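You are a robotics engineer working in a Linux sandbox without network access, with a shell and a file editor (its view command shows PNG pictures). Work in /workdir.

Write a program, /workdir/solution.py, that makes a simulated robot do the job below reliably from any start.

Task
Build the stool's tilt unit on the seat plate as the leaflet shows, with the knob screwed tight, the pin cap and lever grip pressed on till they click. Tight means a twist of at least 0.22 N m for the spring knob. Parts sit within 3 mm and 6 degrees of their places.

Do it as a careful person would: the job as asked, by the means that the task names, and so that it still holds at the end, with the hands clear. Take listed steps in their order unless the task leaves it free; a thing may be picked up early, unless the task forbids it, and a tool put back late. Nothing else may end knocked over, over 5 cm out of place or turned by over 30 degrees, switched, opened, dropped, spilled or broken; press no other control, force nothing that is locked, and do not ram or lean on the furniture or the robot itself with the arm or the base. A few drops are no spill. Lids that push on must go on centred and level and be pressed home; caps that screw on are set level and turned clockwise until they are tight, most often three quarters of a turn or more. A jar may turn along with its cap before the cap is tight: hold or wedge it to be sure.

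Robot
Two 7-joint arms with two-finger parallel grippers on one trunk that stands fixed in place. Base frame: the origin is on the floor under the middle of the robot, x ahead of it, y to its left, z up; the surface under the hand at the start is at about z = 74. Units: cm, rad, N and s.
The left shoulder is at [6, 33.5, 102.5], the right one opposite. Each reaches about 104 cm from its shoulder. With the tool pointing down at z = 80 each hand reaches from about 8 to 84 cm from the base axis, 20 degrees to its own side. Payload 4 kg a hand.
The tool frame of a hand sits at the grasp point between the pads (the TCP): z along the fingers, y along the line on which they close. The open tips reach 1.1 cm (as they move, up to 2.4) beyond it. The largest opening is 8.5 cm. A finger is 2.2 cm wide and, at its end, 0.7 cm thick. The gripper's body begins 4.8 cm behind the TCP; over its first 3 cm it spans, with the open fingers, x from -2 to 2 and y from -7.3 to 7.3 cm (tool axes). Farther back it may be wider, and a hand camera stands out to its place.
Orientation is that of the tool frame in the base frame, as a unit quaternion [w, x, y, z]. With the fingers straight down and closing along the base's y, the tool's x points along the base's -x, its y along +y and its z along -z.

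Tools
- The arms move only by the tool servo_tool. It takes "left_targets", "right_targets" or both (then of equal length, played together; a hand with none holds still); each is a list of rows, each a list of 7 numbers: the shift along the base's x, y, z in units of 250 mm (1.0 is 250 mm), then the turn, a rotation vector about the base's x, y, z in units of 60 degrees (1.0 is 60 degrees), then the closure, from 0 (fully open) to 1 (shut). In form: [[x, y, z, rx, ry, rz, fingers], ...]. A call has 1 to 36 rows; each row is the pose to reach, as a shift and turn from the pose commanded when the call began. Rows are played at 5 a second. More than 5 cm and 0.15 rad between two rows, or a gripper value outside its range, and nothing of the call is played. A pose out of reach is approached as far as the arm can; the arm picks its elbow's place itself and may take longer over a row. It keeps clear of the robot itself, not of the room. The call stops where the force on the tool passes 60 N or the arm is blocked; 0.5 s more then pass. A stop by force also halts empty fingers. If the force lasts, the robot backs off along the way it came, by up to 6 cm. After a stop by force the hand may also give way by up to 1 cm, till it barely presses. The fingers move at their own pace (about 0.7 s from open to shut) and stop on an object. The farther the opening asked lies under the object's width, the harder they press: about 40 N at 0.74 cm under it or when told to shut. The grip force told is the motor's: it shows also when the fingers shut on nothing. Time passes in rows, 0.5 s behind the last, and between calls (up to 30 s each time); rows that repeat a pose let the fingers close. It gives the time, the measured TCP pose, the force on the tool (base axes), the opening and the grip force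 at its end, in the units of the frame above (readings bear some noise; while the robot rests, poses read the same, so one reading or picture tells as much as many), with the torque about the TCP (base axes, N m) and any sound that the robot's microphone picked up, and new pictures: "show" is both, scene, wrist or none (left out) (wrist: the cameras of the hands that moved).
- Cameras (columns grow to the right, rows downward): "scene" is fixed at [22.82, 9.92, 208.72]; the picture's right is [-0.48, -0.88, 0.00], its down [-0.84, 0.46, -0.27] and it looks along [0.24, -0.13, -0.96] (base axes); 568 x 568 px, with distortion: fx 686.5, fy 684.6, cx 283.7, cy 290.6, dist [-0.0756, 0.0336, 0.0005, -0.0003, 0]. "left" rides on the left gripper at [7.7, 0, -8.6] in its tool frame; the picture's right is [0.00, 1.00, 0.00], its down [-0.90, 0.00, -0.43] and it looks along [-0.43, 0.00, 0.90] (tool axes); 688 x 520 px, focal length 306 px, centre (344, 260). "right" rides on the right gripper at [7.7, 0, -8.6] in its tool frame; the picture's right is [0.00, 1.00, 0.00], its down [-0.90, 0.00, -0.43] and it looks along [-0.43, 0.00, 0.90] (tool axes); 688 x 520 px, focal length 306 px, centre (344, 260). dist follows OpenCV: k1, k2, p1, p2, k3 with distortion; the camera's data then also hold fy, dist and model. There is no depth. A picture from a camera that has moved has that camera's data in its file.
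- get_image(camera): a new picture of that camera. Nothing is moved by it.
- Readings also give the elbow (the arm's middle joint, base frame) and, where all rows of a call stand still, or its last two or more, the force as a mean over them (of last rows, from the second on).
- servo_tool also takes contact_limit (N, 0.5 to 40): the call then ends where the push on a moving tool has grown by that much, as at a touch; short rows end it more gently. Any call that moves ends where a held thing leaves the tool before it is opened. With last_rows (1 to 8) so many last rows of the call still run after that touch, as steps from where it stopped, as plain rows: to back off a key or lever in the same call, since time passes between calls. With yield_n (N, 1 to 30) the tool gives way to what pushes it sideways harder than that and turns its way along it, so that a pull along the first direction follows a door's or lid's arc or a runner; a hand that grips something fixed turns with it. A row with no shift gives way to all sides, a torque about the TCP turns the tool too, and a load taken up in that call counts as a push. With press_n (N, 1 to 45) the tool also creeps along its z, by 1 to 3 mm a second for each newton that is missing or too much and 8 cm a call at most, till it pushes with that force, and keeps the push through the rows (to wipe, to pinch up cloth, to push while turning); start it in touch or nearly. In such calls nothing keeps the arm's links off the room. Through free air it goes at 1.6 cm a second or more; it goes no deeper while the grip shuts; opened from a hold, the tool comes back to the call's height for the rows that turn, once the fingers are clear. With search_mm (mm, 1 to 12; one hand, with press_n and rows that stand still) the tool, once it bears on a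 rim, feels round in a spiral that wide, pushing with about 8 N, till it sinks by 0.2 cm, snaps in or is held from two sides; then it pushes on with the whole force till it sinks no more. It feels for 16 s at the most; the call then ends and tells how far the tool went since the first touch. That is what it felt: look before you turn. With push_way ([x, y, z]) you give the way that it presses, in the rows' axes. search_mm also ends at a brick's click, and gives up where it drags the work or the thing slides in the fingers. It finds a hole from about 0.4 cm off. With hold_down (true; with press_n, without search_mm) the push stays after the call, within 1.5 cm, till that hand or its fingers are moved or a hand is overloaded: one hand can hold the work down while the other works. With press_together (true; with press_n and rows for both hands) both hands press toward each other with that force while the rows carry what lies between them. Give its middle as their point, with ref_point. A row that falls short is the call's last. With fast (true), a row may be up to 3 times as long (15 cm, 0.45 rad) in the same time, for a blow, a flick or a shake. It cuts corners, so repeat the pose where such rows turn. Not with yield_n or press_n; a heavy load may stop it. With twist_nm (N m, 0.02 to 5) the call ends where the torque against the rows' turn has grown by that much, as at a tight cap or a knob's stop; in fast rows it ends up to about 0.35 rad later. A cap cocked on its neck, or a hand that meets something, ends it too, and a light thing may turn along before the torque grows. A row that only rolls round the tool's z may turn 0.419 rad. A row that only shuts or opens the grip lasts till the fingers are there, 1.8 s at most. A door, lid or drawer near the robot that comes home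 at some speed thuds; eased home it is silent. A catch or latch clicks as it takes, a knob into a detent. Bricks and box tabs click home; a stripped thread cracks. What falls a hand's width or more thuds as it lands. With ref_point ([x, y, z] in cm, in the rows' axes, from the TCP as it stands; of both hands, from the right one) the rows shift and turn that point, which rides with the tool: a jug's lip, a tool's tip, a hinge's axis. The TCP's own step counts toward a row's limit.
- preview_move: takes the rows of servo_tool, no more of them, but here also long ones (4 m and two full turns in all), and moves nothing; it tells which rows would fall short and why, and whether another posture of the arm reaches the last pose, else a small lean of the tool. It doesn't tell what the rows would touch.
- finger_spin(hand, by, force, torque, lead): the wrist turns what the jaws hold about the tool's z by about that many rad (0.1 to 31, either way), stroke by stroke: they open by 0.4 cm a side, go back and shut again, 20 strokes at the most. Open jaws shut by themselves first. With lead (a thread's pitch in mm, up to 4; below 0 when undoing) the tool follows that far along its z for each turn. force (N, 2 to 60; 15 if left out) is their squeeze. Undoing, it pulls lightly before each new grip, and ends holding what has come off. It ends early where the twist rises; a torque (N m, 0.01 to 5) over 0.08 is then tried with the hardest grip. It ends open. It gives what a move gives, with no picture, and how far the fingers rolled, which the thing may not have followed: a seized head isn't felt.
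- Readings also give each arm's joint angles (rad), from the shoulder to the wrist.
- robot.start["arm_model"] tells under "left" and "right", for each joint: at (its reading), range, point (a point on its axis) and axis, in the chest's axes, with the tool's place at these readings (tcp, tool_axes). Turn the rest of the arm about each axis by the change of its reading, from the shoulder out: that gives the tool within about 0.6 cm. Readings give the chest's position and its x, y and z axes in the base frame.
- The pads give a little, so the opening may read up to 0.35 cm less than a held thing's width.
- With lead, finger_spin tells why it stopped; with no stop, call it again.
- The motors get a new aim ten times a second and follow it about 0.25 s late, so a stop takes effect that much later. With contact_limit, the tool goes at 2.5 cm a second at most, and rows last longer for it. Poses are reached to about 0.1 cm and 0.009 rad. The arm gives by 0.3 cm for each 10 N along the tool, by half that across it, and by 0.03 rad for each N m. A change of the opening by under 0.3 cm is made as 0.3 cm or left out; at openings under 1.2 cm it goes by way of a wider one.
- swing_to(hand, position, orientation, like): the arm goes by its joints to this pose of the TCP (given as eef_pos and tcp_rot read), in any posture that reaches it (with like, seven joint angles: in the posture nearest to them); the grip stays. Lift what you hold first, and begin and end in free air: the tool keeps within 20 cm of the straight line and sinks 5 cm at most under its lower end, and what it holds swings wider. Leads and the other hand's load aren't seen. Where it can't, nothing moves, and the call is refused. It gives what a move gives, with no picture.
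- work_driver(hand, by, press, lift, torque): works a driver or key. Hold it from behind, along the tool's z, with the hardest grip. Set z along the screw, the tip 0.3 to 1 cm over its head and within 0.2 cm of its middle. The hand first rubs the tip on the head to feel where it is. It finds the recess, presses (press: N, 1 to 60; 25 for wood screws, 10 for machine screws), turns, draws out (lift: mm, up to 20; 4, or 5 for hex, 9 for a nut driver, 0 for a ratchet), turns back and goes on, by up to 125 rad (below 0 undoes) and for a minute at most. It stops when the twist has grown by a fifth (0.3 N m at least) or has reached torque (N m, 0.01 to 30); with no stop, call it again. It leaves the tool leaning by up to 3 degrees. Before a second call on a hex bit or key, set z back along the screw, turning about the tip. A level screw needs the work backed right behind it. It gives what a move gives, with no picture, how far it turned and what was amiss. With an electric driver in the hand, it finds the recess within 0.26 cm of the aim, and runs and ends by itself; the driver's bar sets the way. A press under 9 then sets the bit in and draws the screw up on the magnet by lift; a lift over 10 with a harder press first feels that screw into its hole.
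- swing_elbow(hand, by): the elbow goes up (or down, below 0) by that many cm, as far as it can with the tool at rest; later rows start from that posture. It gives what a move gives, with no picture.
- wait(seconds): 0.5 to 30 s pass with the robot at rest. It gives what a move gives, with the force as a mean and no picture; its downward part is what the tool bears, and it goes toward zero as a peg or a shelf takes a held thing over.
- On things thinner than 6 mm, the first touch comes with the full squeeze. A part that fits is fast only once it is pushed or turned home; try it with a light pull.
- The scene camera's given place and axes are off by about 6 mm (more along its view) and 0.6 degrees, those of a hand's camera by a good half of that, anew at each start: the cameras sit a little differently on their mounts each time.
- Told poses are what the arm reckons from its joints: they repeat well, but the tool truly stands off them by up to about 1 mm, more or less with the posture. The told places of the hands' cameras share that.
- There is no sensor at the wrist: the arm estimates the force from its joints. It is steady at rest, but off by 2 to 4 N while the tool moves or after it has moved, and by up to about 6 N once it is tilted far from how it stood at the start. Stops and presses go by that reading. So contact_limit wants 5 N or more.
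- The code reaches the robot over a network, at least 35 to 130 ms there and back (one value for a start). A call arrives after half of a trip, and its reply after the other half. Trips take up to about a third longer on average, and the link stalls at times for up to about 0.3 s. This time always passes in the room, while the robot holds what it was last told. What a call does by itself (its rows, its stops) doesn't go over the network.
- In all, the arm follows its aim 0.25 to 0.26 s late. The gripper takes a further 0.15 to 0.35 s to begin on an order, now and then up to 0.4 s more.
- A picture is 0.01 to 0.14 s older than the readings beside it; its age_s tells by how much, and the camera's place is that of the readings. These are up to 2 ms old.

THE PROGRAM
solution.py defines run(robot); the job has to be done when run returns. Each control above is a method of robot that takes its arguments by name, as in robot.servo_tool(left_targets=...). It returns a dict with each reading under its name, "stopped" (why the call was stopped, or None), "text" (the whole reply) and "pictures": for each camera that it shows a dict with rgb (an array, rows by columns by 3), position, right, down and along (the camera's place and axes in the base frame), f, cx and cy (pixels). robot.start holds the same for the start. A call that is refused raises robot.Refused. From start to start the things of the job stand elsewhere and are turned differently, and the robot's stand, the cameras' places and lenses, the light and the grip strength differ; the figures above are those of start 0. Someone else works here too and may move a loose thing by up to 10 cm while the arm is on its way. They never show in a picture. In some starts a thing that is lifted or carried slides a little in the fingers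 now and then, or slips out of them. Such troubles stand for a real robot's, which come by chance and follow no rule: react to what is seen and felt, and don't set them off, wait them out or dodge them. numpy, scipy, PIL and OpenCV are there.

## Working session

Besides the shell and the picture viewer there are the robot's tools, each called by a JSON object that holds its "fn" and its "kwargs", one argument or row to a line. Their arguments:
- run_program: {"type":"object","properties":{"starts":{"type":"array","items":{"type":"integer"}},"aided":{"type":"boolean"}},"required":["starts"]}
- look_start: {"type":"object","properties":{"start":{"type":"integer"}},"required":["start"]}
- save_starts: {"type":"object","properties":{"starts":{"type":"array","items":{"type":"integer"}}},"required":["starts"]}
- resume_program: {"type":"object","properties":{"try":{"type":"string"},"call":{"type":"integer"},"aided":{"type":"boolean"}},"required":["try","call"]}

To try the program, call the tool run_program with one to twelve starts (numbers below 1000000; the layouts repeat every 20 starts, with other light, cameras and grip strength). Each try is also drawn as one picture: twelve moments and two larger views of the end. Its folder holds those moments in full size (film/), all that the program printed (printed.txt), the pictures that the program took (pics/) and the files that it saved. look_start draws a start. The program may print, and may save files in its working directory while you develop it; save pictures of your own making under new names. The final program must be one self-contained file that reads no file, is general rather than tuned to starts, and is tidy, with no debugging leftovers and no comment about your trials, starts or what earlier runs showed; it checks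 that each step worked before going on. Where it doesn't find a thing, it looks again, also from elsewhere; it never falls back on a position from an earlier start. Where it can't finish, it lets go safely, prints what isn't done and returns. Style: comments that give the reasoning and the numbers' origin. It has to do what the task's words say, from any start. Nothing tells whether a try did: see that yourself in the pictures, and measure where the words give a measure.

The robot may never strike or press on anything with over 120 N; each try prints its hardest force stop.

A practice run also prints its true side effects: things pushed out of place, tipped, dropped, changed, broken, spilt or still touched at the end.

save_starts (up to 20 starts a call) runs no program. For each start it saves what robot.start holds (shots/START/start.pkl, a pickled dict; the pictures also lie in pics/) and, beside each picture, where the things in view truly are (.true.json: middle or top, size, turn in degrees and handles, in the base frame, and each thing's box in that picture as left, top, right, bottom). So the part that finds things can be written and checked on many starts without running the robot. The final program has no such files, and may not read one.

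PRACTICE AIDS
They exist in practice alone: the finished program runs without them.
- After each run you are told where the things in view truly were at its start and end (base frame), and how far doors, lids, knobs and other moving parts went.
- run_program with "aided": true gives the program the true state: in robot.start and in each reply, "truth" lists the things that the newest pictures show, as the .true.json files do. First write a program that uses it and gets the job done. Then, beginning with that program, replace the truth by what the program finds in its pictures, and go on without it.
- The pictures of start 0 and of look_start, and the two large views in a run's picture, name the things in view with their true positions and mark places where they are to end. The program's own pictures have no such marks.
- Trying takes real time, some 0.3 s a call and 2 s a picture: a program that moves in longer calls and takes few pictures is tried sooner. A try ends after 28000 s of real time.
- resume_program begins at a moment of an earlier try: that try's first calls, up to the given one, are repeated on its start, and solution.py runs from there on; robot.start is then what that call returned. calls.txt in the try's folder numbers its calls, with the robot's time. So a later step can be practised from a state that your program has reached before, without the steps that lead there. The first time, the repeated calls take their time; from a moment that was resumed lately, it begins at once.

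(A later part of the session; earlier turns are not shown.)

```bash
cd /workdir && head -c 29000 src/g_job.py
```

```text
# ---------------------------------------------------------------- looking and moving about

KIT = ("housing", "stop", "stop", "stop", "cap", "spring", "pin", "knob", "grip", "disc", "seat", "rod", "sleeve")
TABLE = 74.0  # the surface under the hands at the start, roughly; a touch on the plate gives the true height
FOUND = 0.35  # the least quality of a fit that is believed


def correction(kind, T, goal):
    """The move that brings a part from T to the goal; a round one isn't turned about its axis."""
    way = goal[:3, 2] * (np.sign(goal[:3, 2] @ T[:3, 2]) if kind in EITHER_WAY_UP else 1)
    R = goal[:3, :3] @ T[:3, :3].T if kind == "housing" else swing(T[:3, 2], way)
    return pose(goal[:3, 3] - R @ T[:3, 3], R)


def camera_at(eye, R):
    return pose(eye - R @ CAMERA[:3, 3], R)


class Scout:
    """The two arms, and what their cameras find on the table."""

    def __init__(self, robot):
        self.robot, self.arms = robot, {hand: Arm(robot, hand) for hand in HANDS}
        self.plate = Body(Shape(PLATE.solids[0]), pose((TABLE + BOARD_THICK) * UP), (1, 1, 0.3, 1e-4, 1e-4, 0.05))
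        self.bench = None

    def overhead(self, arm, T):
        """The pose raised so far that a swing, which may sink by 5 cm, stays above the 12 cm of the unit."""
        lowest = apply(T, Gripper.at(OPEN).corners)[:, 2].min()
        return within_reach(arm.hand, shifted(T, max(self.plate.T[2, 3] + 17 - lowest, 0) * UP), 69.5)

    def rise(self, arm):
        if arm.steadying is not None:
            arm.nudge(-1.5 * arm.steadying, 0.5)
            arm.steadying = None
        top = self.overhead(arm, arm.aim)
        if top[2, 3] > arm.aim[2, 3] + 0.1:
            arm.line(top, 4)

    def park(self, arm):
        if not arm.parked:
            self.rise(arm)
            arm.swing_to(pose([40, 42 * SIDE[arm.hand], 102], aimed(30 * SIDE[arm.hand])))
            arm.parked = True

    def go(self, arm, T, opening):
        """Takes the empty hand to T, from above; the other makes room unless it is at work."""
        other = self.arms[OTHER[arm.hand]]
        if other.held is None and other.steadying is None:
            self.park(other)
        self.rise(arm)
        arm.asked, arm.parked = min(opening, OPEN), False
        arm.swing_to(self.overhead(arm, T))
        if arm.line(T, 3, rest=2):
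            raise Trouble("the hand met something on its way down")

    def picture(self, arm):
        reply = self.robot.get_image(camera=arm.hand)
        return View(reply["pictures"][arm.hand], arm.hand, arm.width, arm.mount)

    def look(self, arm, T):
        self.go(arm, T, OPEN)
        return self.picture(arm)

    def survey(self, arm):
        """Five pictures of this hand's half of the board. The camera turns a lot between them, so that
        they also tell how it sits on the hand."""
        s = SIDE[arm.hand]
        return [self.look(arm, camera_at(apply(self.plate.T, [x, y * s, z]), aimed(yaw * s, lean_x, lean_y * s)))
                for x, y, z, yaw, lean_x, lean_y in ((-20, 22, 32, 10, 0, 0), (-3, 22, 32, 10, 8, 0),
                                                     (-4, -10, 28, 110, 15, -12), (-2, 16, 27, 240, 15, -15),
                                                     (-10, 16, 30, 200, 0, 0))]

    def first_sight(self, arm):
        """A picture of the plate, and its rough pose from it."""
        height = self.plate.T[2, 3]
        for x, y in ((46, 4), (50, -12), (50, 20), (58, 4)):
            view = self.look(arm, camera_at(np.array([x, y, height + 37]), aimed(10)))
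            self.plate.T = find_plate([view], height + SHEET)
            adjust([view], [self.plate], (12, 8, 6, 4, 3, 2), cameras=MOUNT_SLACK)
            note("plate", self.plate.T[:3, 3], agreement([view], self.plate))
            if agreement([view], self.plate)[0] > 0.45:
                return view
        raise Trouble("the seat plate is nowhere to be seen")

    def touch_plate(self, arm):
        """The board's height, from a light touch on a bare corner of the plate."""
        above = lambda z: pose(apply(self.plate.T, [-5, 6, SHEET + fingertip(0) + z]), aimed(200))
        self.go(arm, above(2), 0)
        if not arm.line(above(-2), 0.15, contact_limit=6):
            raise Trouble("the fingers did not find the seat plate")
        return arm.T[2, 3] - fingertip(0) - SHEET

    def take_stock(self):
        """Finds the plate, the cameras' true seats and the parts."""
        plate, (left, right) = self.plate, self.arms.values()
        views = [self.first_sight(left), *self.survey(left)]
        plate.T[2, 3], plate.slack[2] = self.touch_plate(left), 0.001
        views += self.survey(right)
        adjust(views, [plate], (20, 16, 12, 8, 6, 4, 3), cameras=ARM_SLACK, mounts=True)
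        plate.shape = PLATE
        adjust(views, [plate], (4, 3, 2, 2, 1.5, 1.5), cameras=ARM_SLACK, mounts=True)
        note("calibrated", plate.T[:3, 3], agreement(views, plate), left.mount, right.mount, views=views)
        if agreement(views, plate)[0] < 0.5:
            raise Trouble("the pictures do not agree on the seat plate")
        plate.home, plate.slack = plate.T.copy(), np.array([0.3, 0.3, 1e-4, 1e-4, 1e-4, 0.03])
        self.bench = Bench(plate)
        for kind in KIT:
            part, score = find(views, plate, kind, self.bench.bodies())
            note("found", kind, part and apply(inv(plate.T), part.T[:3, 3]), part and part.T[:3, 2], score)
            if score > FOUND:
                part.doubtful = oddness(plate, kind, part.T) > 0  # a slanting one needs a closer look
                self.bench.loose.append(part)
                self.bench.add_rest(part)

    def close_ups(self, point, count=3, height=22):
        """Pictures of a spot on the table from several sides, 24 degrees off the plumb line."""
        X, poses, views = self.bench.points(), [], []
        for arm, yaw in itertools.product(self.arms.values(), range(0, 360, 20)):
            R = aimed(yaw)
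            T = camera_at(np.r_[point[:2], self.plate.T[2, 3] + height] + 0.45 * height * R[:, 0], R)
            for _ in range(6):
                T = within_reach(arm.hand, T, 69.5)
                if not Gripper.at(OPEN).touches(apply(inv(T), X), 2.5):
                    poses.append((posture(arm.hand, T)[1] + angle(T[:3, 2], -UP) / 20, arm, T))
                    break
                T = shifted(T, 2 * UP)
        for _ in range(count):
            alike = lambda T: sum(step(angle(T[:3, 0], view.tool[:3, 0]), 100, 0) for view in views)
            _, arm, T = min(poses, key=lambda p: p[0] + 5 * alike(p[2]) + 1.5 * p[1].parked)
            views.append(self.look(arm, T))
        return views

    def locate(self, view, held=(), anew=False):
        """Updates the pose of the unit, which stands loose on the board; tells whether the picture shows it."""
        others, before, fits = [*self.bench.bodies(), *held], self.plate.T.copy(), []
        start = find_plate([view], before[2, 3] + SHEET) if anew else before
        for first in ((), (10, 8, 6, 4), (26, 20, 15, 11, 8, 6, 4)):
            self.plate.move_to(start)
            view.error[:] = 0
            view.place()
            adjust([view], [self.plate], (*first, 3, 2, 1.5, 1.5), others, cameras=ARM_SLACK)
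            fits.append((agreement([view], self.plate, others)[0], self.plate.T, view.error.copy()))
            if fits[-1][0] > 0.62:
                break
        score, T, error = max(fits, key=lambda f: f[0])
        note("unit", score, len(fits), apply(inv(self.plate.home), T[:3, 3])[:2], np.degrees(rotvec(T[:3, :3] @ self.plate.home[:3, :3].T))[2])
        seen = score > 0.48
        self.plate.move_to(T if seen else before)
        view.error = error * seen
        view.place()
        return seen

    def find_unit(self):
        """A picture from above that shows where the unit stands now."""
        for height in (26, 32, 38):
            view, = self.close_ups(self.plate.T[:3, 3], 1, height)
            if self.locate(view) or self.locate(view, anew=True):
                return view
        raise Trouble("the unit is nowhere to be seen")

    def search(self, kind, place, part=None):
        """Finds a part that isn't where it was: round that spot, on its way into its place, and then all
        over the board. Returns it."""
        others, spot = self.bench.bodies(but=part), (part or place).T[:3, 3]
        for pictures in (lambda: self.close_ups(spot), *[lambda arm=arm: self.survey(arm) for arm in self.arms.values()],
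                         *[lambda y=y: self.close_ups(apply(self.plate.home, [8, y, 0]), height=28) for y in (22, -22, -38)]):
            views = pictures()
            found, score = max(find(views, self.plate, kind, others), find_entered(views, self.plate, kind, place, others),
                               key=lambda f: f[1])
            note("search", kind, score, found and found.T[:3, 3] - spot, found and found.T[:3, 2], views=views, bodies=found and [found])
            if score > FOUND + 0.05:
                self.bench.loose[:] = [p for p in self.bench.loose if p is not part] + [found]
                return found
        raise Trouble(f"the {kind} is nowhere to be seen")


# ---------------------------------------------------------------- the job

HOVER = 5.0  # how far short of a grasp the part is looked at once more
SQUEEZE = dict(stop=0.2)  # rubber would shut its own hole; other parts are gripped 1 cm under their width
SEATED = 0.35  # short of its place by less, a part is past every rim that could hold it up
# A blocked part is tried again to these sides: first where the one picture is least sure, along its sight.
# The narrowest entry, the grip's, is 0.3 wide.
DODGES = [(0.2, 0), (-0.2, 0), (0, 0.2), (0, -0.2), (0.42, 0), (-0.42, 0)]


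class Job(Scout):
    def pick(self, plan):
        """Grips a part and tells whether the fingers hold it; if it has been moved, they don't try."""
        part, arm, width = plan.part, self.arms[plan.hand], ZONES[plan.part.kind][2]
        self.go(arm, plan.pick @ pose(-HOVER * UP), plan.opening)
        view = self.picture(arm)
        seen, score = find_near(view, self.plate, part, self.bench.bodies(but=part))
        note("hover", part.kind, seen.T[:3, 3] - part.T[:3, 3], score, view=view, bodies=[seen])
        part.doubtful = score < FOUND
        if part.doubtful:
            return False
        pick, moved = correction(part.kind, part.T, seen.T) @ plan.pick, norm(seen.T[:3, 3] - part.T[:3, 3])
        part.T = seen.T
        if moved > 0.4:
            return False
        part.doubtful = True
        arm.line(pick @ pose(-2.5 * UP), 1.5)
        if arm.line(pick, 0.5, rest=1, contact_limit=10):
            arm.line(arm.aim @ pose(-0.15 * UP))
        if norm(arm.T[:3, 3] - pick[:3, 3]) < 0.45:
            arm.grip(width - SQUEEZE.get(part.kind, 1.0))
        note("grip", arm.width, width, arm.reply[arm.hand + "_grasp_force"], arm.force)
        if not arm.gripping or abs(arm.width - width + 0.03) > 0.15:
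            arm.grip(plan.opening)
            arm.line(arm.aim @ pose(-HOVER * UP), 1.5)
            return False
        self.bench.loose.remove(part)
        arm.held, arm.in_hand, arm.taken_at = part, inv(arm.T) @ pick @ plan.in_hand, arm.aim
        arm.in_hand[1, 3] = 0
        return True

    def carry(self, arm, T):
        arm.nudge(1.5 * UP, 0.7)
        path = self.bench.route(arm.hand, arm.aim, T, arm.width, apply(arm.in_hand, arm.held.shape.cloud))
        if arm.play([P for A, B in zip([arm.aim] + path, path) for P in between(A, B, 2)] + [T] * 2):
            raise Trouble(f"the arm was stopped while it carried the {arm.held.kind}")
        note("carried", arm.T[:3, 3] - T[:3, 3], np.degrees(norm(rotvec(arm.T[:3, :3] @ T[:3, :3].T))), arm.q)

    def let_go(self, arm):
        """Opens the fingers just enough and draws them off the part."""
        part, arm.held = arm.held, None
        part.T, part.doubtful = arm.T @ arm.in_hand, True
        self.bench.loose.append(part)
        arm.grip(ZONES[part.kind][2] + NARROW)
        arm.line(arm.aim @ pose(-4 * UP), 1, rest=2)

    def put_down(self, arm, T):
        self.carry(arm, shifted(T, 2 * UP))
        arm.nudge(-2.1 * UP, 0.3, contact_limit=6)
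        note("put", arm.T[:3, 3] - T[:3, 3], arm.force)
        self.let_go(arm)

    def take(self, kind, place):
        """Gets a part into a hand in a grasp that suits its place, if need be by way of stopovers. Returns the
        plan, or None and the part if it has dropped into its place by itself."""
        for _ in range(10):
            parts = [p for p in self.bench.loose if p.kind == kind]
            for part in parts or [None]:
                if part is None or part.doubtful:
                    part = self.search(kind, place, part)
                if place.entered(part.T) and place.short(part.T) < SEATED and kind != "knob":
                    return None, part
            plan = plan_fetch(self.bench, kind, place) or plan_room(self.bench, kind)
            if plan is None:
                raise Trouble(f"the fingers can't get at the {kind}")
            note("plan", plan.part.kind, plan.hand, plan.cost, plan.in_hand[:3, 3], plan.in_hand[:3, 2], plan.place is place or plan.place.local[:3, 3])
            if self.pick(plan):
                if plan.place is place:
                    return plan, plan.part
                self.put_down(self.arms[plan.hand], plan.drop)
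        raise Trouble(f"the {kind} could not be gripped")

    def sight(self, arm, place):
        """The held part's pose, from one picture of both it and the unit."""
        view, kind = self.picture(arm), arm.held.kind
        held = Part(kind, view.tool @ arm.in_hand)
        if not self.locate(view, [held]):
            note("lost", view=view, bodies=[held, self.plate, *self.bench.built])
            raise Trouble("the unit is not where it stood")
        if place.base is not self.plate:
            adjust([view], [place.base], (4, 3, 2, 1.5), [held, *self.bench.bodies()])
        held, score = find_held(view, self.plate, Part(kind, view.tool @ arm.in_hand), self.bench.bodies())
        G = inv(view.tool) @ held.T
        note("sight", kind, "in hand", G[:3, 3] - arm.in_hand[:3, 3], np.degrees(rotvec(G[:3, :3] @ arm.in_hand[:3, :3].T)),
             score, "short", place.short(held.T), view=view, bodies=[held, self.plate, *self.bench.built])
        if score < 0.3:
            raise Trouble(f"the {kind} can't be made out between the fingers")
        arm.in_hand = G
        return held.T, unit(held.T[:3, 3] - view.eye)

    def insert(self, arm, place):
        """Lines the held part up and pushes it home: first 1 cm in, then all the way. Since the unit and the
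        part may both give way to a push, it is a picture that tells how far the part got."""
        kind, dodges, aside = arm.held.kind, iter(DODGES), np.zeros(3)
        T, ray = self.sight(arm, place)
        start = lambda: correction(kind, T, shifted(place.T, aside - place.way * min(place.short(T), place.run))) @ arm.T
        if not place.entered(T):
            arm.line(start(), 0.7, rest=2, contact_limit=10)
            T, ray = self.sight(arm, place)
        first = unit(ray - place.way * (ray @ place.way))
        for _ in range(12):
            if place.entered(T) and place.short(T) < SEATED:
                return
            short = min(place.short(T), place.run)
            goal = max(place.run - GAP - 1, 0) if short > place.run - GAP - 0.4 and place.run > 3 else 0
            arm.line(start(), 0.5, rest=1)
            arm.line(shifted(arm.aim, place.way * (short - goal + 0.25)), 0.35, rest=2, contact_limit=8)
            note("in", goal, arm.force, arm.reply["stopped"], arm.width, sounds(arm.reply))
            T, _ = self.sight(arm, place)
            if place.short(T) > goal + SEATED or not place.entered(T):
                dodge = next(dodges, None)
                if dodge is None:
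                    break
                aside = dodge[0] * first + dodge[1] * np.cross(place.way, first)
                arm.line(shifted(arm.T, -place.way * max(GAP, place.run - place.short(T) if goal else 0)), 0.35, rest=2)
                T, _ = self.sight(arm, place)
        raise Trouble(f"the {kind} does not go in")

    def check(self, view, part, place):
        """Makes sure that the part sits in its place, if need be from other sides, and counts it to the unit."""
        others, views = self.bench.bodies(but=part), [view]
        for _ in range(2):
            part.T = place.T @ place.settle
            self.locate(views[-1])
            free = Part(part.kind, place.T @ place.settle, (0.15, 0.15, 0.15, 0.01, 0.01, 0.02))
            adjust(views, [free], (4, 3, 2, 1.5), others)
            score, off = quality(views, self.plate, free, others), free.T[:3, 3] - (place.T @ place.settle)[:3, 3]
            note("placed", part.kind, off, angle(free.T[:3, 2], place.T[:3, 2]), score, view=views[-1], bodies=[free, self.plate, *self.bench.built])
            if score > FOUND and norm(off) < 0.4:
                # It rests on the parts below, which give its height and its slope better than a picture does.
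                part.T, part.slack = place.T @ place.settle, np.array([0.05, 0.05, 0.002, 0.0005, 0.0005, 0.01])
                adjust(views, [part], (4, 3, 2, 1.5), others)
                return
            views = self.close_ups(place.T[:3, 3], height=26) if len(views) == 1 else views
        raise Trouble(f"the {part.kind} does not sit in its place")

    def steady(self, arm):
        """Presses the plate onto the board, so that it can't turn along with the knob."""
        T = plan_touch(self.bench, arm.hand, apply(self.plate.T, [5, 6 * SIDE[arm.hand], SHEET]), -UP, 40)
        self.go(arm, shifted(T, 1.0 * UP), 0)
        arm.steadying = -UP
        arm.nudge(-1.5 * UP, 0.2, contact_limit=6)
        arm.play([arm.aim] * 8, press_n=10, push_way=[0, 0, -1], hold_down=True)
        note("steady", arm.T[:3, 3] - T[:3, 3], arm.force)

    def back(self, arm, body, point):
        """Sets the shut fingertips against a point that faces this hand's side."""
        way = -self.plate.T[:3, 1] * SIDE[arm.hand]
        T = plan_touch(self.bench, arm.hand, apply(body.T, point), way, 30)
        self.go(arm, shifted(T, 3 * UP - way), 0)
        arm.steadying = way
        if arm.line(shifted(T, -way), 1, contact_limit=10):
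            raise Trouble("the fingers met something beside the unit")
        arm.line(shifted(T, -0.05 * way), 0.3, rest=1, contact_limit=8)
        note("back", arm.T[:3, 3] - T[:3, 3], arm.force)

    def squeeze(self, force):
        left, right = self.arms.values()
        before = left.T, right.T
        reply = self.robot.servo_tool(left_targets=left.rows([left.aim] * 10), right_targets=right.rows([right.aim] * 10),
                                      press_n=force, press_together=True, ref_point=((left.T - right.T)[:3, 3] / 2).tolist())
        for arm in left, right:
            arm.read(reply)
            arm.aim = arm.T
        note("squeeze", force, left.T[:3, 3] - before[0][:3, 3], right.T[:3, 3] - before[1][:3, 3], left.force, right.force, sounds(reply), reply["stopped"])
        return norm((left.T - right.T)[:3, 3])

    def click(self, part, place):
        """Presses a cap or grip home between the fingertips of both hands, harder and harder till it snaps.
        The pads alone would let it slide at 20 N, and the loose plate would at 8 N."""
        left, right = self.arms.values()
        if left.steadying is None:
            self.back(left, *place.backing)
        self.back(right, part, [0, 0, part.shape.cloud[:, 2].min()])
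        span = norm((left.T - right.T)[:3, 3])
        for force in (10, 20, 25, 30, 35, 40, 45):
            if span - self.squeeze(force) > 1.2 or right.snapped or right.reply["stopped"]:
                break
        self.squeeze(2)
        self.rise(right)
        self.rise(left)
        if not right.snapped:
            raise Trouble(f"the {part.kind} did not click")

    def screw(self, arm, place):
        """Turns the knob down its thread, of 1.25 mm pitch, till it is tight with a good margin."""
        knob, T = arm.held, arm.T @ arm.in_hand
        arm.held = None
        try:
            if norm(arm.in_hand[:2, 3]) > 0.15 or angle(arm.T[:3, 2], -UP) > 2:  # the wrist has to turn about the stud
                arm.grip(ZONES["knob"][2] + NARROW)
                arm.line(pose([*place.T[:2, 3], arm.T[2, 3]], swing(arm.T[:3, 2], -UP) @ arm.T[:3, :3]), 0.5, rest=1)
            for _ in range(6):
                before = arm.T[2, 3]
                reply = arm.read(self.robot.finger_spin(hand=arm.hand, by=31, force=25, torque=0.4, lead=1.25))
                arm.aim, T = arm.T, shifted(T, (arm.T[2, 3] - before) * UP)
                short = T[2, 3] - (place.T @ place.settle)[2, 3]
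                note("spin", short, arm.force, arm.width, sounds(reply))
                if reply["stopped"] or short < -0.6:
                    break
        finally:
            arm.held, arm.in_hand = knob, inv(arm.T) @ T
            self.let_go(arm)
        if "twist" not in (reply["stopped"] or "") or abs(short) > 0.4:
            raise Trouble("the knob did not come tight at the end of its thread")

    def fit(self, kind, place):
        """One step of the leaflet, from fetching the part to the look at it in its place."""
        plan, part = self.take(kind, place)
        if plan:
            arm = self.arms[plan.hand]
            if not place.entered(part.T):
                self.carry(arm, shifted(plan.drop, -place.way * (place.run + 2) + (1 + place.way[2]) * UP))
            if place.backing:
                self.back(self.arms["left"], *place.backing)
            if kind == "knob":
                self.steady(self.arms[OTHER[arm.hand]])
            try:
                self.insert(arm, place)
            except Trouble:
                if arm.gripping:
                    arm.nudge(-place.way * max(place.run + 1 - place.short(arm.T @ arm.in_hand), 0), 0.5, contact_limit=15)
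                raise
            self.screw(arm, place) if kind == "knob" else self.let_go(arm)
        self.check(self.picture(arm) if plan else self.find_unit(), part, place)
        if kind in ("cap", "grip") and not self.arms["right"].snapped:
            self.click(part, place)
            self.bench.loose.remove(part)
            self.bench.built.append(part)
            self.find_unit()
        else:
            self.bench.loose.remove(part)
            self.bench.built.append(part)
        for arm in self.arms.values():
            if arm.steadying is not None:
                self.rise(arm)

    def free_hands(self):
        """Takes the hands off the unit, and puts a part that is still held back where it came from."""
        for arm in self.arms.values():
            if arm.steadying is not None:
                self.park(arm)
        for arm in self.arms.values():
            if arm.held and arm.gripping:
                try:
                    self.put_down(arm, arm.taken_at)
                except Trouble:
                    pass  # it slipped out on the way, and will be looked for
            if arm.held:
                self.let_go(arm)

    def build(self, kind, place):
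        """One step of the leaflet; after a trouble the hands are freed and it is tried anew."""
        self.arms["right"].snapped = False
        for attempts_left in range(5, -1, -1):
            try:
                if attempts_left < 5:
                    self.free_hands()
                    self.find_unit()
                self.fit(kind, place)
                return self.bench.built[-1]
            except (Trouble, self.robot.Refused) as trouble:
                note("TROUBLE", trouble, [sounds(a.reply) for a in self.arms.values()])
                if not attempts_left:
                    raise

    def place(self, k):
        """The leaflet's steps. The heights follow from stacking the parts on the 0.3 cm sheet; the depths
        reach from where a part first meets the stud, a peg or a hole to its place."""
        plate, built = self.plate, {part.kind: part for part in self.bench.built}
        pin, housing, rod = (built.get(kind) for kind in ("pin", "housing", "rod"))
        on_stud = lambda z, depth, tilt=20, **more: Place(plate, pose([STUD_X, 0, z]), depth, tilt=tilt, **more)
        on_peg = lambda y: Place(plate, pose([PEG_X, y, 0.8]), tilt=20)
        behind_rod = housing, [LEVER_X, 2.6, 0]
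        return [("stop", on_stud(0.8, 10.5, 35)), ("stop", on_peg(-PEG_Y)), ("stop", on_peg(PEG_Y)),
                ("housing", Place(plate, pose([-0.5, 0, 2.8]), 9.5, tilt=10)),
                ("pin", Place(plate, pose([0, -0.06, PIVOT_Z], ALONG_Y), 7.4, -EY, 70, ["left"], aside=True)),
                ("cap", Place(pin, pose([0, 0, -3.9]), 1.2, UP, -110, ["right"], aside=True, backing=(pin, [0, 0, 4.3]))),
                ("sleeve", Place(housing, pose([POCKET_X, 0, 1.1]), 2.4, tilt=20)),
                ("seat", on_stud(5, 6.5)), ("spring", on_stud(7.1, 5.7)), ("disc", on_stud(9.25, 1.7)),
                ("knob", on_stud(11.52, 0.7, 0, strict=True, settle=pose(-0.8 * UP))),
                # The rod droops by the play in its hole: one degree.
                ("rod", Place(housing, pose([LEVER_X, -5.4, 0], ALONG_Y), 4.2, EY, -100, ["right"], aside=True,
                              backing=behind_rod, settle=pose(0.09 * EY, turn(rad(1) * EX)))),
                ("grip", Place(rod, pose([0, 0, -7.1]), 2.1, UP, -100, ["right"], backing=behind_rod))][k]


STEPS = ("stop on the stud", "right stop", "left stop", "housing", "pivot pin", "pin cap", "lift sleeve", "spring seat",
         "spring", "disc", "knob", "lever rod", "lever grip")


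def run(robot):
    job, done = Job(robot), 0
    try:
        job.take_stock()
        for done in range(len(STEPS)):
            job.build(*job.place(done))
    except (Trouble, robot.Refused) as trouble:
        print(f"Stopped, because {trouble}. Not done: {', '.join(STEPS[done:])}.")
        job.free_hands()
    for arm in job.arms.values():
        job.park(arm)


def sounds(reply):
    return [line for line in reply["text"].splitlines() if not line.startswith(("left_", "right_", "chest", "t:", "stops so", "left joints", "right joints"))]


def note(*a, **k):
    pass
```

```bash
cd /workdir && tail -c +29001 src/g_job.py; cat dev/rec.py dev/sum.sh
```

```text
"""recording wrapper for development"""
import pickle, numpy as np, time
np.set_printoptions(suppress=True,linewidth=200,precision=3)
class Rec:
    def __init__(s,robot,n0=0):
        s.r=robot; s.start=robot.start; s.Refused=robot.Refused; s.n=n0; s.truth=robot.start.get('truth'); s.log=open('log.txt','w')
    def __getattr__(s,k):
        if k.startswith('__'): raise AttributeError(k)
        f=getattr(s.r,k)
        def g(**kw):
            try: r=f(**kw)
            except s.Refused as e: s.log.write(f'-- REFUSED {k} {e}\n'); raise
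            s.n+=1
            if r.get('truth'): s.truth=r['truth']
            short={a:(f'{len(b)} rows to {np.round(np.array(b[-1])*[25,25,25,60,60,60,1],2).tolist()}' if 'targets' in a else b) for a,b in kw.items()}
            s.log.write(f"## {s.n} {k} {short} stopped={r.get('stopped')}\n{r['text']}\n"); s.log.flush()
            return r
        return g
def hook(M):
    init=M.View.__init__
    def new(s,picture,hand,width,mount):
        init(s,picture,hand,width,mount); s.raw=({k:v for k,v in picture.items()},hand,width)
    M.View.__init__=new

import os, json, cv2
class Dev:
    """notes with overlays, state dumps for resuming"""
    def __init__(s,M,robot,n0=0):
        s.M=M; s.rec=Rec(robot,n0); s.k=0; s.out=open('notes.txt','w'); hook(M); M.note=s.note; s.t0=time.time()
    def note(s,*a,view=None,bodies=None,views=None,**k):
        import tools
        if views is not None:
            pickle.dump([(v.raw,v.mount,v.error) for v in views],open(f'vs{s.rec.n:03d}.pkl','wb'))
            if bodies: cv2.imwrite(f'o{s.rec.n:03d}_{a[0]}.jpg',np.hstack([tools.overlay(v,bodies,half=max(50,2*bodies[0].shape.radius*14),size=300) for v in views[:3]]))
        f=lambda x: round(float(x),2) if isinstance(x,(float,np.floating)) else tuple(f(y) for y in x) if isinstance(x,tuple) else x.round(2) if isinstance(x,np.ndarray) else x
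        tag=''
        if view is not None:
            s.k+=1; tag=f'<o{s.rec.n:03d}>'
            cv2.imwrite(f'o{s.rec.n:03d}_{a[0]}.jpg',tools.overlay(view,bodies,half=max(60,min(250,1.7*bodies[0].shape.radius*view.f[0]/max(s.M.apply(view.back,bodies[0].T[:3,3])[2],3))),size=400))
            pickle.dump((view.raw,view.mount,view.error,[(getattr(b,'kind','plate'),b.T) for b in bodies]),open(f'v{s.rec.n:03d}.pkl','wb'))
        print(f'[{s.rec.n} {time.time()-s.t0:.0f}s]',*[f(x) for x in a],tag,flush=True,file=s.out)
    def save(s,job,name=''):
        M=s.M; names={id(v):k for k,v in M.SHAPES.items()}; names[id(M.PLATE)]='PLATE'; names[id(M.LEAFLET)]='LEAFLET'
        class P(pickle.Pickler):
            def persistent_id(p,o):
                if o is s.rec: return 'robot'
                if isinstance(o,M.Shape): return names[id(o)]
                if isinstance(o,M.View): return 'view'
        for a in job.arms.values(): a.reply={k:v for k,v in a.reply.items() if k!='pictures'}
        P(open(f'state{s.rec.n:03d}{name}.pkl','wb')).dump(job)
    def load(s,path):
        M=s.M
        class U(pickle.Unpickler):
            def persistent_load(u,k): return s.rec if k=='robot' else None if k=='view' else getattr(M,k) if k in('PLATE','LEAFLET') else M.SHAPES[k]
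        return U(open(path,'rb')).load()
#!/bin/bash
# short summary of runs
for d in "$@"; do echo "#### $d"; grep -E "TROUBLE|GAVE|CRASH|ALL DONE|search|snap|spin.*stopped|lost|Error" $d/notes.txt | sed -E "s/squeeze ([0-9]+) .*(heard: [a-z]+).*/squeeze \1 \2/; s/spin ([-0-9.]+) .*stopped: (.{20}).*/spin \1 \2/" | cut -c1-${W:-200}; done
```

```bash
cd /workdir && ls runs | tail -8; for d in runs/026_*; do echo $d; grep -n "left the tool" $d/log.txt | cut -c1-260 | head; done; cat runs/026_*45*/notes.txt | cut -c1-220 | head -120
```

```text
021_start1
022_start1
023_start1
024_start1
025_start1
026_start40
026_start42
026_start45
runs/026_start40
813:## 50 servo_tool {'left_targets': '3 rows to [0.0, 0.0, 0.0, 0.0, 0.0, 0.0, 0.79]'} stopped=stopped in row 3 (left hand): the held thing left the tool; the commanded pose is now the measured one
836:stopped in row 3 (left hand): the held thing left the tool; the commanded pose is now the measured one
1187:## 71 servo_tool {'left_targets': '3 rows to [0.0, 0.0, 0.0, 0.0, 0.0, 0.0, 0.79]'} stopped=stopped in row 3 (left hand): the held thing left the tool; the commanded pose is now the measured one
1210:stopped in row 3 (left hand): the held thing left the tool; the commanded pose is now the measured one
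1934:## 113 servo_tool {'left_targets': '3 rows to [0.0, 0.0, 0.0, 0.0, 0.0, 0.0, 0.79]'} stopped=stopped in row 3 (left hand): the held thing left the tool; the commanded pose is now the measured one
1957:stopped in row 3 (left hand): the held thing left the tool; the commanded pose is now the measured one
2319:## 136 servo_tool {'left_targets': '3 rows to [0.0, 0.0, 0.0, 0.0, 0.0, 0.0, 0.79]'} stopped=stopped in row 3 (left hand): the held thing left the tool; the commanded pose is now the measured one
2342:stopped in row 3 (left hand): the held thing left the tool; the commanded pose is now the measured one
runs/026_start42
1239:## 75 servo_tool {'left_targets': '3 rows to [0.0, 0.0, 0.0, 0.0, 0.0, 0.0, 0.79]'} stopped=stopped in row 3 (left hand): the held thing left the tool; the commanded pose is now the measured one
1262:stopped in row 3 (left hand): the held thing left the tool; the commanded pose is now the measured one
1263:## 76 servo_tool {'left_targets': '3 rows to [0.0, 0.0, 1.5, 0.0, 0.0, 0.0, 0.79]'} stopped=stopped in row 3 (left hand): the held thing left the tool; the commanded pose is now the measured one
1284:stopped in row 3 (left hand): the held thing left the tool; the commanded pose is now the measured one
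2434:## 143 servo_tool {'right_targets': '3 rows to [0.0, 0.0, 0.0, 0.0, 0.0, 0.0, 0.79]'} stopped=stopped in row 3 (right hand): the held thing left the tool; the commanded pose is now the measured one
2457:stopped in row 3 (right hand): the held thing left the tool; the commanded pose is now the measured one
runs/026_start45
813:## 50 servo_tool {'left_targets': '3 rows to [0.0, 0.0, 0.0, 0.0, 0.0, 0.0, 0.79]'} stopped=stopped in row 3 (left hand): the held thing left the tool; the commanded pose is now the measured one
836:stopped in row 3 (left hand): the held thing left the tool; the commanded pose is now the measured one
837:## 51 servo_tool {'left_targets': '3 rows to [0.0, 0.0, 1.5, 0.0, 0.0, 0.0, 0.79]'} stopped=stopped in row 3 (left hand): the held thing left the tool; the commanded pose is now the measured one
858:stopped in row 3 (left hand): the held thing left the tool; the commanded pose is now the measured one
1682:## 100 servo_tool {'left_targets': '3 rows to [0.0, 0.0, 0.0, 0.0, 0.0, 0.0, 0.79]'} stopped=stopped in row 3 (left hand): the held thing left the tool; the commanded pose is now the measured one
1705:stopped in row 3 (left hand): the held thing left the tool; the commanded pose is now the measured one
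2361:## 140 servo_tool {'left_targets': '18 rows to [2.87, -17.66, 8.91, 0.53, -0.51, 0.45, 0.51]'} stopped=stopped in row 8 (left hand): the held thing left the tool; the commanded pose is now the measured one
2382:stopped in row 8 (left hand): the held thing left the tool; the commanded pose is now the measured one
[4 6s] plate [65.26  3.22 74.76] (0.94, 136.58) 
[43 86s] calibrated [64.7   3.39 75.05] (0.79, 3889.13) [ 0.22 -0.33 -0.91  0.    0.    0.01] [ 0.01 -0.26 -0.   -0.   -0.    0.01] 
[43 95s] found housing [-4.5  25.07  1.48] [ 0.   -0.01  1.  ] 0.78 
[43 98s] found stop [-15.87   8.36   0.49] [-0. -0.  1.] 0.82 
[43 99s] found stop [ 5.99 15.8   0.49] [-0. -0.  1.] 0.78 
[43 101s] found stop [-17.86  22.95   0.5 ] [-0. -0.  1.] 0.78 
[43 105s] found cap [ -8.61 -25.24   1.91] [ 0.01  1.   -0.  ] 0.65 
[43 108s] found spring [  8.82 -30.27   2.  ] [ 0. -0.  1.] 0.73 
[43 110s] found pin [10.98 21.43  1.89] [0. 1. 0.] 0.7 
[43 116s] found knob [ 19.15 -25.55   1.3 ] [ 0. -0.  1.] 0.73 
[43 121s] found grip [ -8.61 -15.89   1.88] [-0.  1. -0.] 0.83 
[43 125s] found disc [ 13.54 -16.03   1.09] [ 0. -0.  1.] 0.73 
[43 130s] found seat [  4.76 -23.66   0.69] [-0.  0.  1.] 0.75 
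[43 133s] found rod [-14.01 -20.04   1.96] [-0.  1. -0.] 0.71 
[43 136s] found sleeve [-14.82  -8.7    1.96] [-0.  0.  1.] 0.63 
[43 136s] == STEP 0 stop on the stud 
[43 139s] plan stop left 1.77 [-0.85  0.    2.12] [ 0.5   0.   -0.87] True 
[47 176s] hover stop [ 0.07  0.1  -0.02] 0.75 <o047>
[50 182s] grip 1.92 1.98 2.3 [-1.9  0.9  0.1] 
[51 185s] TROUBLE the stop slipped out of the fingers [['stopped in row 3 (left hand): the held thing left the tool; the commanded pose is now the measured one'], []] 
[57 193s] unit 0.83 1 [-0.    0.06] -0.05 
[69 215s] search stop 0.82 [ 0.04 -0.08 -1.49] [-0. -0.  1.] 
[69 218s] plan stop left 1.77 [-0.85  0.    2.12] [ 0.5   0.   -0.87] True 
[73 231s] hover stop [-0.02  0.08 -0.02] 0.77 <o073>
[76 237s] grip 1.82 1.98 3.6 [-2.4 -0.2  1.5] 
[80 254s] carried [-0.05  0.05 -0.03] 0.16 [ 1.04  0.61  0.56  1.71 -0.02  0.46 -0.62] 
[81 255s] unit 0.86 1 [-0.15  0.09] -0.05 
[81 255s] held 0.73 0.76 [-0.05 -0.02  0.09] 1.39 
[81 255s] sight stop in hand [-0.04 -0.02 -0.03] [-0.06  0.49 -0.02] 0.73 short 13.09 <o081>
[83 258s] unit 0.84 1 [-0.15  0.1 ] -0.09 
[83 258s] held 0.73 0.76 [-0.    0.    0.09] 0.72 
[83 258s] sight stop in hand [-0. -0.  0.] [-0.04  0.26 -0.02] 0.73 short 11.04 <o083>
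[85 263s] in 9.5 [-1.   0.4 -1.3] None 1.92 [] 
[86 264s] unit 0.83 1 [-0.13  0.16] -0.09 
[86 264s] held 0.64 0.63 [-0.04  0.   -0.33] -15.21 
[86 264s] sight stop in hand [0. 0. 0.] [-0.01 -0.   -0.  ] 0.64 short 9.26 <o086>
[89 285s] in 0 [-1.2  0.1  3.8] None 1.92 [] 
[90 286s] unit 0.67 1 [-0.12  0.17] -0.3 
[90 286s] held 0.69 0.69 [ 0.01 -0.02 -0.01] -2.67 
[90 286s] sight stop in hand [ 0.   -0.02  0.  ] [-0.09 -0.21 -0.06] 0.69 short -0.04 <o090>
[93 294s] unit 0.78 1 [-0.13  0.18] -0.22 
[93 294s] placed stop [ 0.02  0.02 -0.  ] 0.07 0.74 <o093>
[93 294s] == STEP 1 right stop 
[93 294s] plan stop left 1.11 [-0.38  0.    2.17] [ 0.17  0.   -0.98] True 
[97 304s] hover stop [0.04 0.03 0.01] 0.76 <o097>
[100 309s] grip 1.92 1.98 4.4 [-1.3  0.3 -0.2] 
[103 321s] carried [-0.05 -0.02 -0.03] 0.23 [ 0.44  1.08  0.    0.83 -0.02  1.06  0.1 ] 
[104 322s] unit 0.9 1 [-0.    0.11] -0.12 
[104 322s] held 0.77 0.79 [ 0.01 -0.01  0.08] -0.57 
[104 322s] sight stop in hand [ 0.   -0.01  0.01] [-0.01 -0.16 -0.  ] 0.77 short 3.37 <o104>
[106 325s] unit 0.92 1 [-0.04  0.11] -0.15 
[106 325s] held 0.73 0.76 [ 0.   -0.    0.09] -0.48 
[106 325s] sight stop in hand [-0. -0.  0.] [-0.02 -0.1  -0.01] 0.73 short 1.52 <o106>
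[108 331s] in 0 [-1.5  2.1  3. ] None 1.98 [] 
[109 332s] unit 0.89 1 [-0.03  0.09] -0.14 
[109 332s] held 0.68 0.66 [-0.04  0.   -0.04] 4.61 
[109 332s] sight stop in hand [-0.02 -0.   -0.02] [-0.02 -0.32 -0.01] 0.68 short -0.03 <o109>
[112 338s] unit 0.86 1 [-0.01  0.08] -0.11 
[112 338s] placed stop [0.03 0.   0.05] 0.55 0.84 <o112>
[112 338s] == STEP 2 left stop 
[112 338s] plan stop left 1.11 [-0.38  0.    2.17] [ 0.17  0.   -0.98] True 
[116 346s] hover stop [ 0.05  0.05 -0.  ] 0.8 <o116>
[119 350s] grip 1.92 1.98 4.9 [-0.4 -1.5 -0.9] 
[122 359s] carried [-0.   -0.01 -0.03] 0.22 [ 0.28  1.12 -0.2   0.74  0.04  1.18  0.95] 
[123 359s] unit 0.84 1 [-0.03  0.14] -0.07 
[123 359s] held 0.77 0.8 [-0.04 -0.01  0.1 ] -0.11 
[123 359s] sight stop in hand [-0.03 -0.01 -0.02] [-0.03  0.03 -0.  ] 0.77 short 3.44 <o123>
[125 363s] unit 0.8 1 [-0.03  0.15] -0.09 
[125 363s] held 0.73 0.74 [ 0.01 -0.    0.08] -0.04 
[125 363s] sight stop in hand [ 0.   -0.    0.01] [-0.01  0.06 -0.  ] 0.73 short 1.46 <o125>
[127 369s] in 0 [-2.1  1.6  3.6] None 1.98 [] 
[128 370s] unit 0.76 1 [-0.01  0.13] -0.1 
[128 370s] held 0.67 0.67 [-0.02  0.   -0.03] 2.97 
[128 370s] sight stop in hand [-0.01 -0.   -0.01] [ 0.01 -0.12  0.  ] 0.67 short -0.04 <o128>
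[131 380s] unit 0.84 1 [-0.01  0.12] -0.09 
[131 380s] placed stop [ 0.   -0.02  0.06] 0.46 0.78 <o131>
[131 380s] == STEP 3 housing 
[131 380s] plan housing left 1.05 [-4.12  0.    1.22] [ 0.17  0.   -0.98] True 
[135 387s] hover housing [-0.06  0.    0.04] 0.71 <o135>
[138 394s] grip 5.18 5.2 39.8 [ 1.6 -0.1  0.6] 
[140 400s] TROUBLE the housing slipped out of the fingers [['stopped in row 8 (left hand): the held thing left the tool; the commanded pose is now the measured one'], []] 
[146 413s] unit 0.83 1 [0.03 0.08] -0.13 
[158 436s] search housing 0.79 [-0.18  2.93 -5.07] [0. 0. 1.] 
[158 437s] plan housing left 1.05 [-4.12  0.    1.22] [ 0.17  0.   -0.98] True 
[162 446s] hover housing [-0.05 -0.01  0.01] 0.7 <o162>
[165 452s] grip 5.18 5.2 37.4 [-0.5  0.8  1.9] 
[168 464s] carried [-0.02  0.07  0.06] 0.13 [ 0.34  0.94 -0.39  0.85  0.42  1.26 -0.65] 
[169 465s] unit 0.8 1 [-0.05  0.02] -0.04 
[169 465s] held 0.85 0.87 [ 0.   -0.    0.03] 0.1 
[169 465s] sight housing in hand [-0.01 -0.    0.01] [ 0.01  0.03 -0.03] 0.85 short 12.13 <o169>
[171 469s] unit 0.82 1 [-0.05  0.02] -0.13 
[171 469s] held 0.89 0.89 [ 0.01 -0.    0.01] 0.08 
[171 469s] sight housing in hand [-0.   -0.    0.01] [-0.03  0.04  0.01] 0.89 short 10.12 <o171>
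[173 473s] in 8.5 [-1.  -1.6 -4.8] None 5.18 [] 
[174 474s] unit 0.88 1 [-0.08  0.04] -0.12 
[174 474s] held 0.89 0.89 [ 0.01 -0.    0.01] 0.08 
[174 474s] sight housing in hand [-0.   -0.    0.01] [0.01 0.05 0.01] 0.89 short 8.28 <o174>
[177 487s] in 0 [-1.2 -0.2 -1. ] stopped in row 9 (left hand): the force on the tool changed by as much as was asked; the commanded pose now lies on the row's line, as far along as the tool got 5.18 ["stopped in row 9 (l
[178 489s] unit 0.82 1 [-0.1   0.06] -0.16 
[178 489s] held 0.85 0.86 [-0.03 -0.02 -0.04] -0.11 
[178 489s] sight housing in hand [ 0.01 -0.01 -0.02] [0.1  0.03 0.13] 0.85 short 0.09 <o178>
[181 495s] unit 0.8 1 [-0.05  0.05] -0.17 
[181 495s] placed housing [ 0.05 -0.02  0.07] 0.1 0.77 <o181>
[181 495s] == STEP 4 pivot pin 
[181 496s] plan pin left 2.6 [-4.24  0.    3.99] [ 0.87  0.   -0.5 ] True 
[185 502s] hover pin [-0.04  0.06 -0.01] 0.81 <o185>
[188 509s] grip 1.79 1.78 38.6 [-1.7  0.4  1.9] 
[190 516s] carried [ 0.03  0.03 -0.08] 0.13 [-0.23  1.   -0.4   1.28 -0.24  0.91 -1.41] 
[191 517s] unit 0.69 1 [0.03 0.11] -0.02 
[191 517s] held 0.78 0.78 [-0.07  0.02 -0.04] -0.0 
[191 517s] sight pin in hand [-0.05  0.02 -0.05] [-0.14 -0.03 -0.26] 0.78 short 9.95 <o191>
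[193 520s] unit 0.68 1 [0.02 0.11] -0.06 
[193 520s] held 0.78 0.8 [ 0.01  0.   -0.07] 0.08 
[193 520s] sight pin in hand [0.01 0.   0.  ] [-0.03  0.01 -0.06] 0.78 short 8.0 <o193>
[195 526s] in 6.4 [-2.3  0.3 -0.1] None 1.79 [] 
[196 527s] unit 0.68 1 [0.02 0.1 ] -0.06 
[196 527s] held 0.79 0.79 [ 0.04 -0.01  0.03] 0.88 
[196 527s] sight pin in hand [ 0.   -0.01  0.01] [0.03 0.41 0.07] 0.79 short 6.17 <o196>
[199 550s] in 0 [-3.9  6.2  4.4] None 1.79 [] 
[200 551s] unit 0.79 1 [0.02 0.14] -0.01 
```

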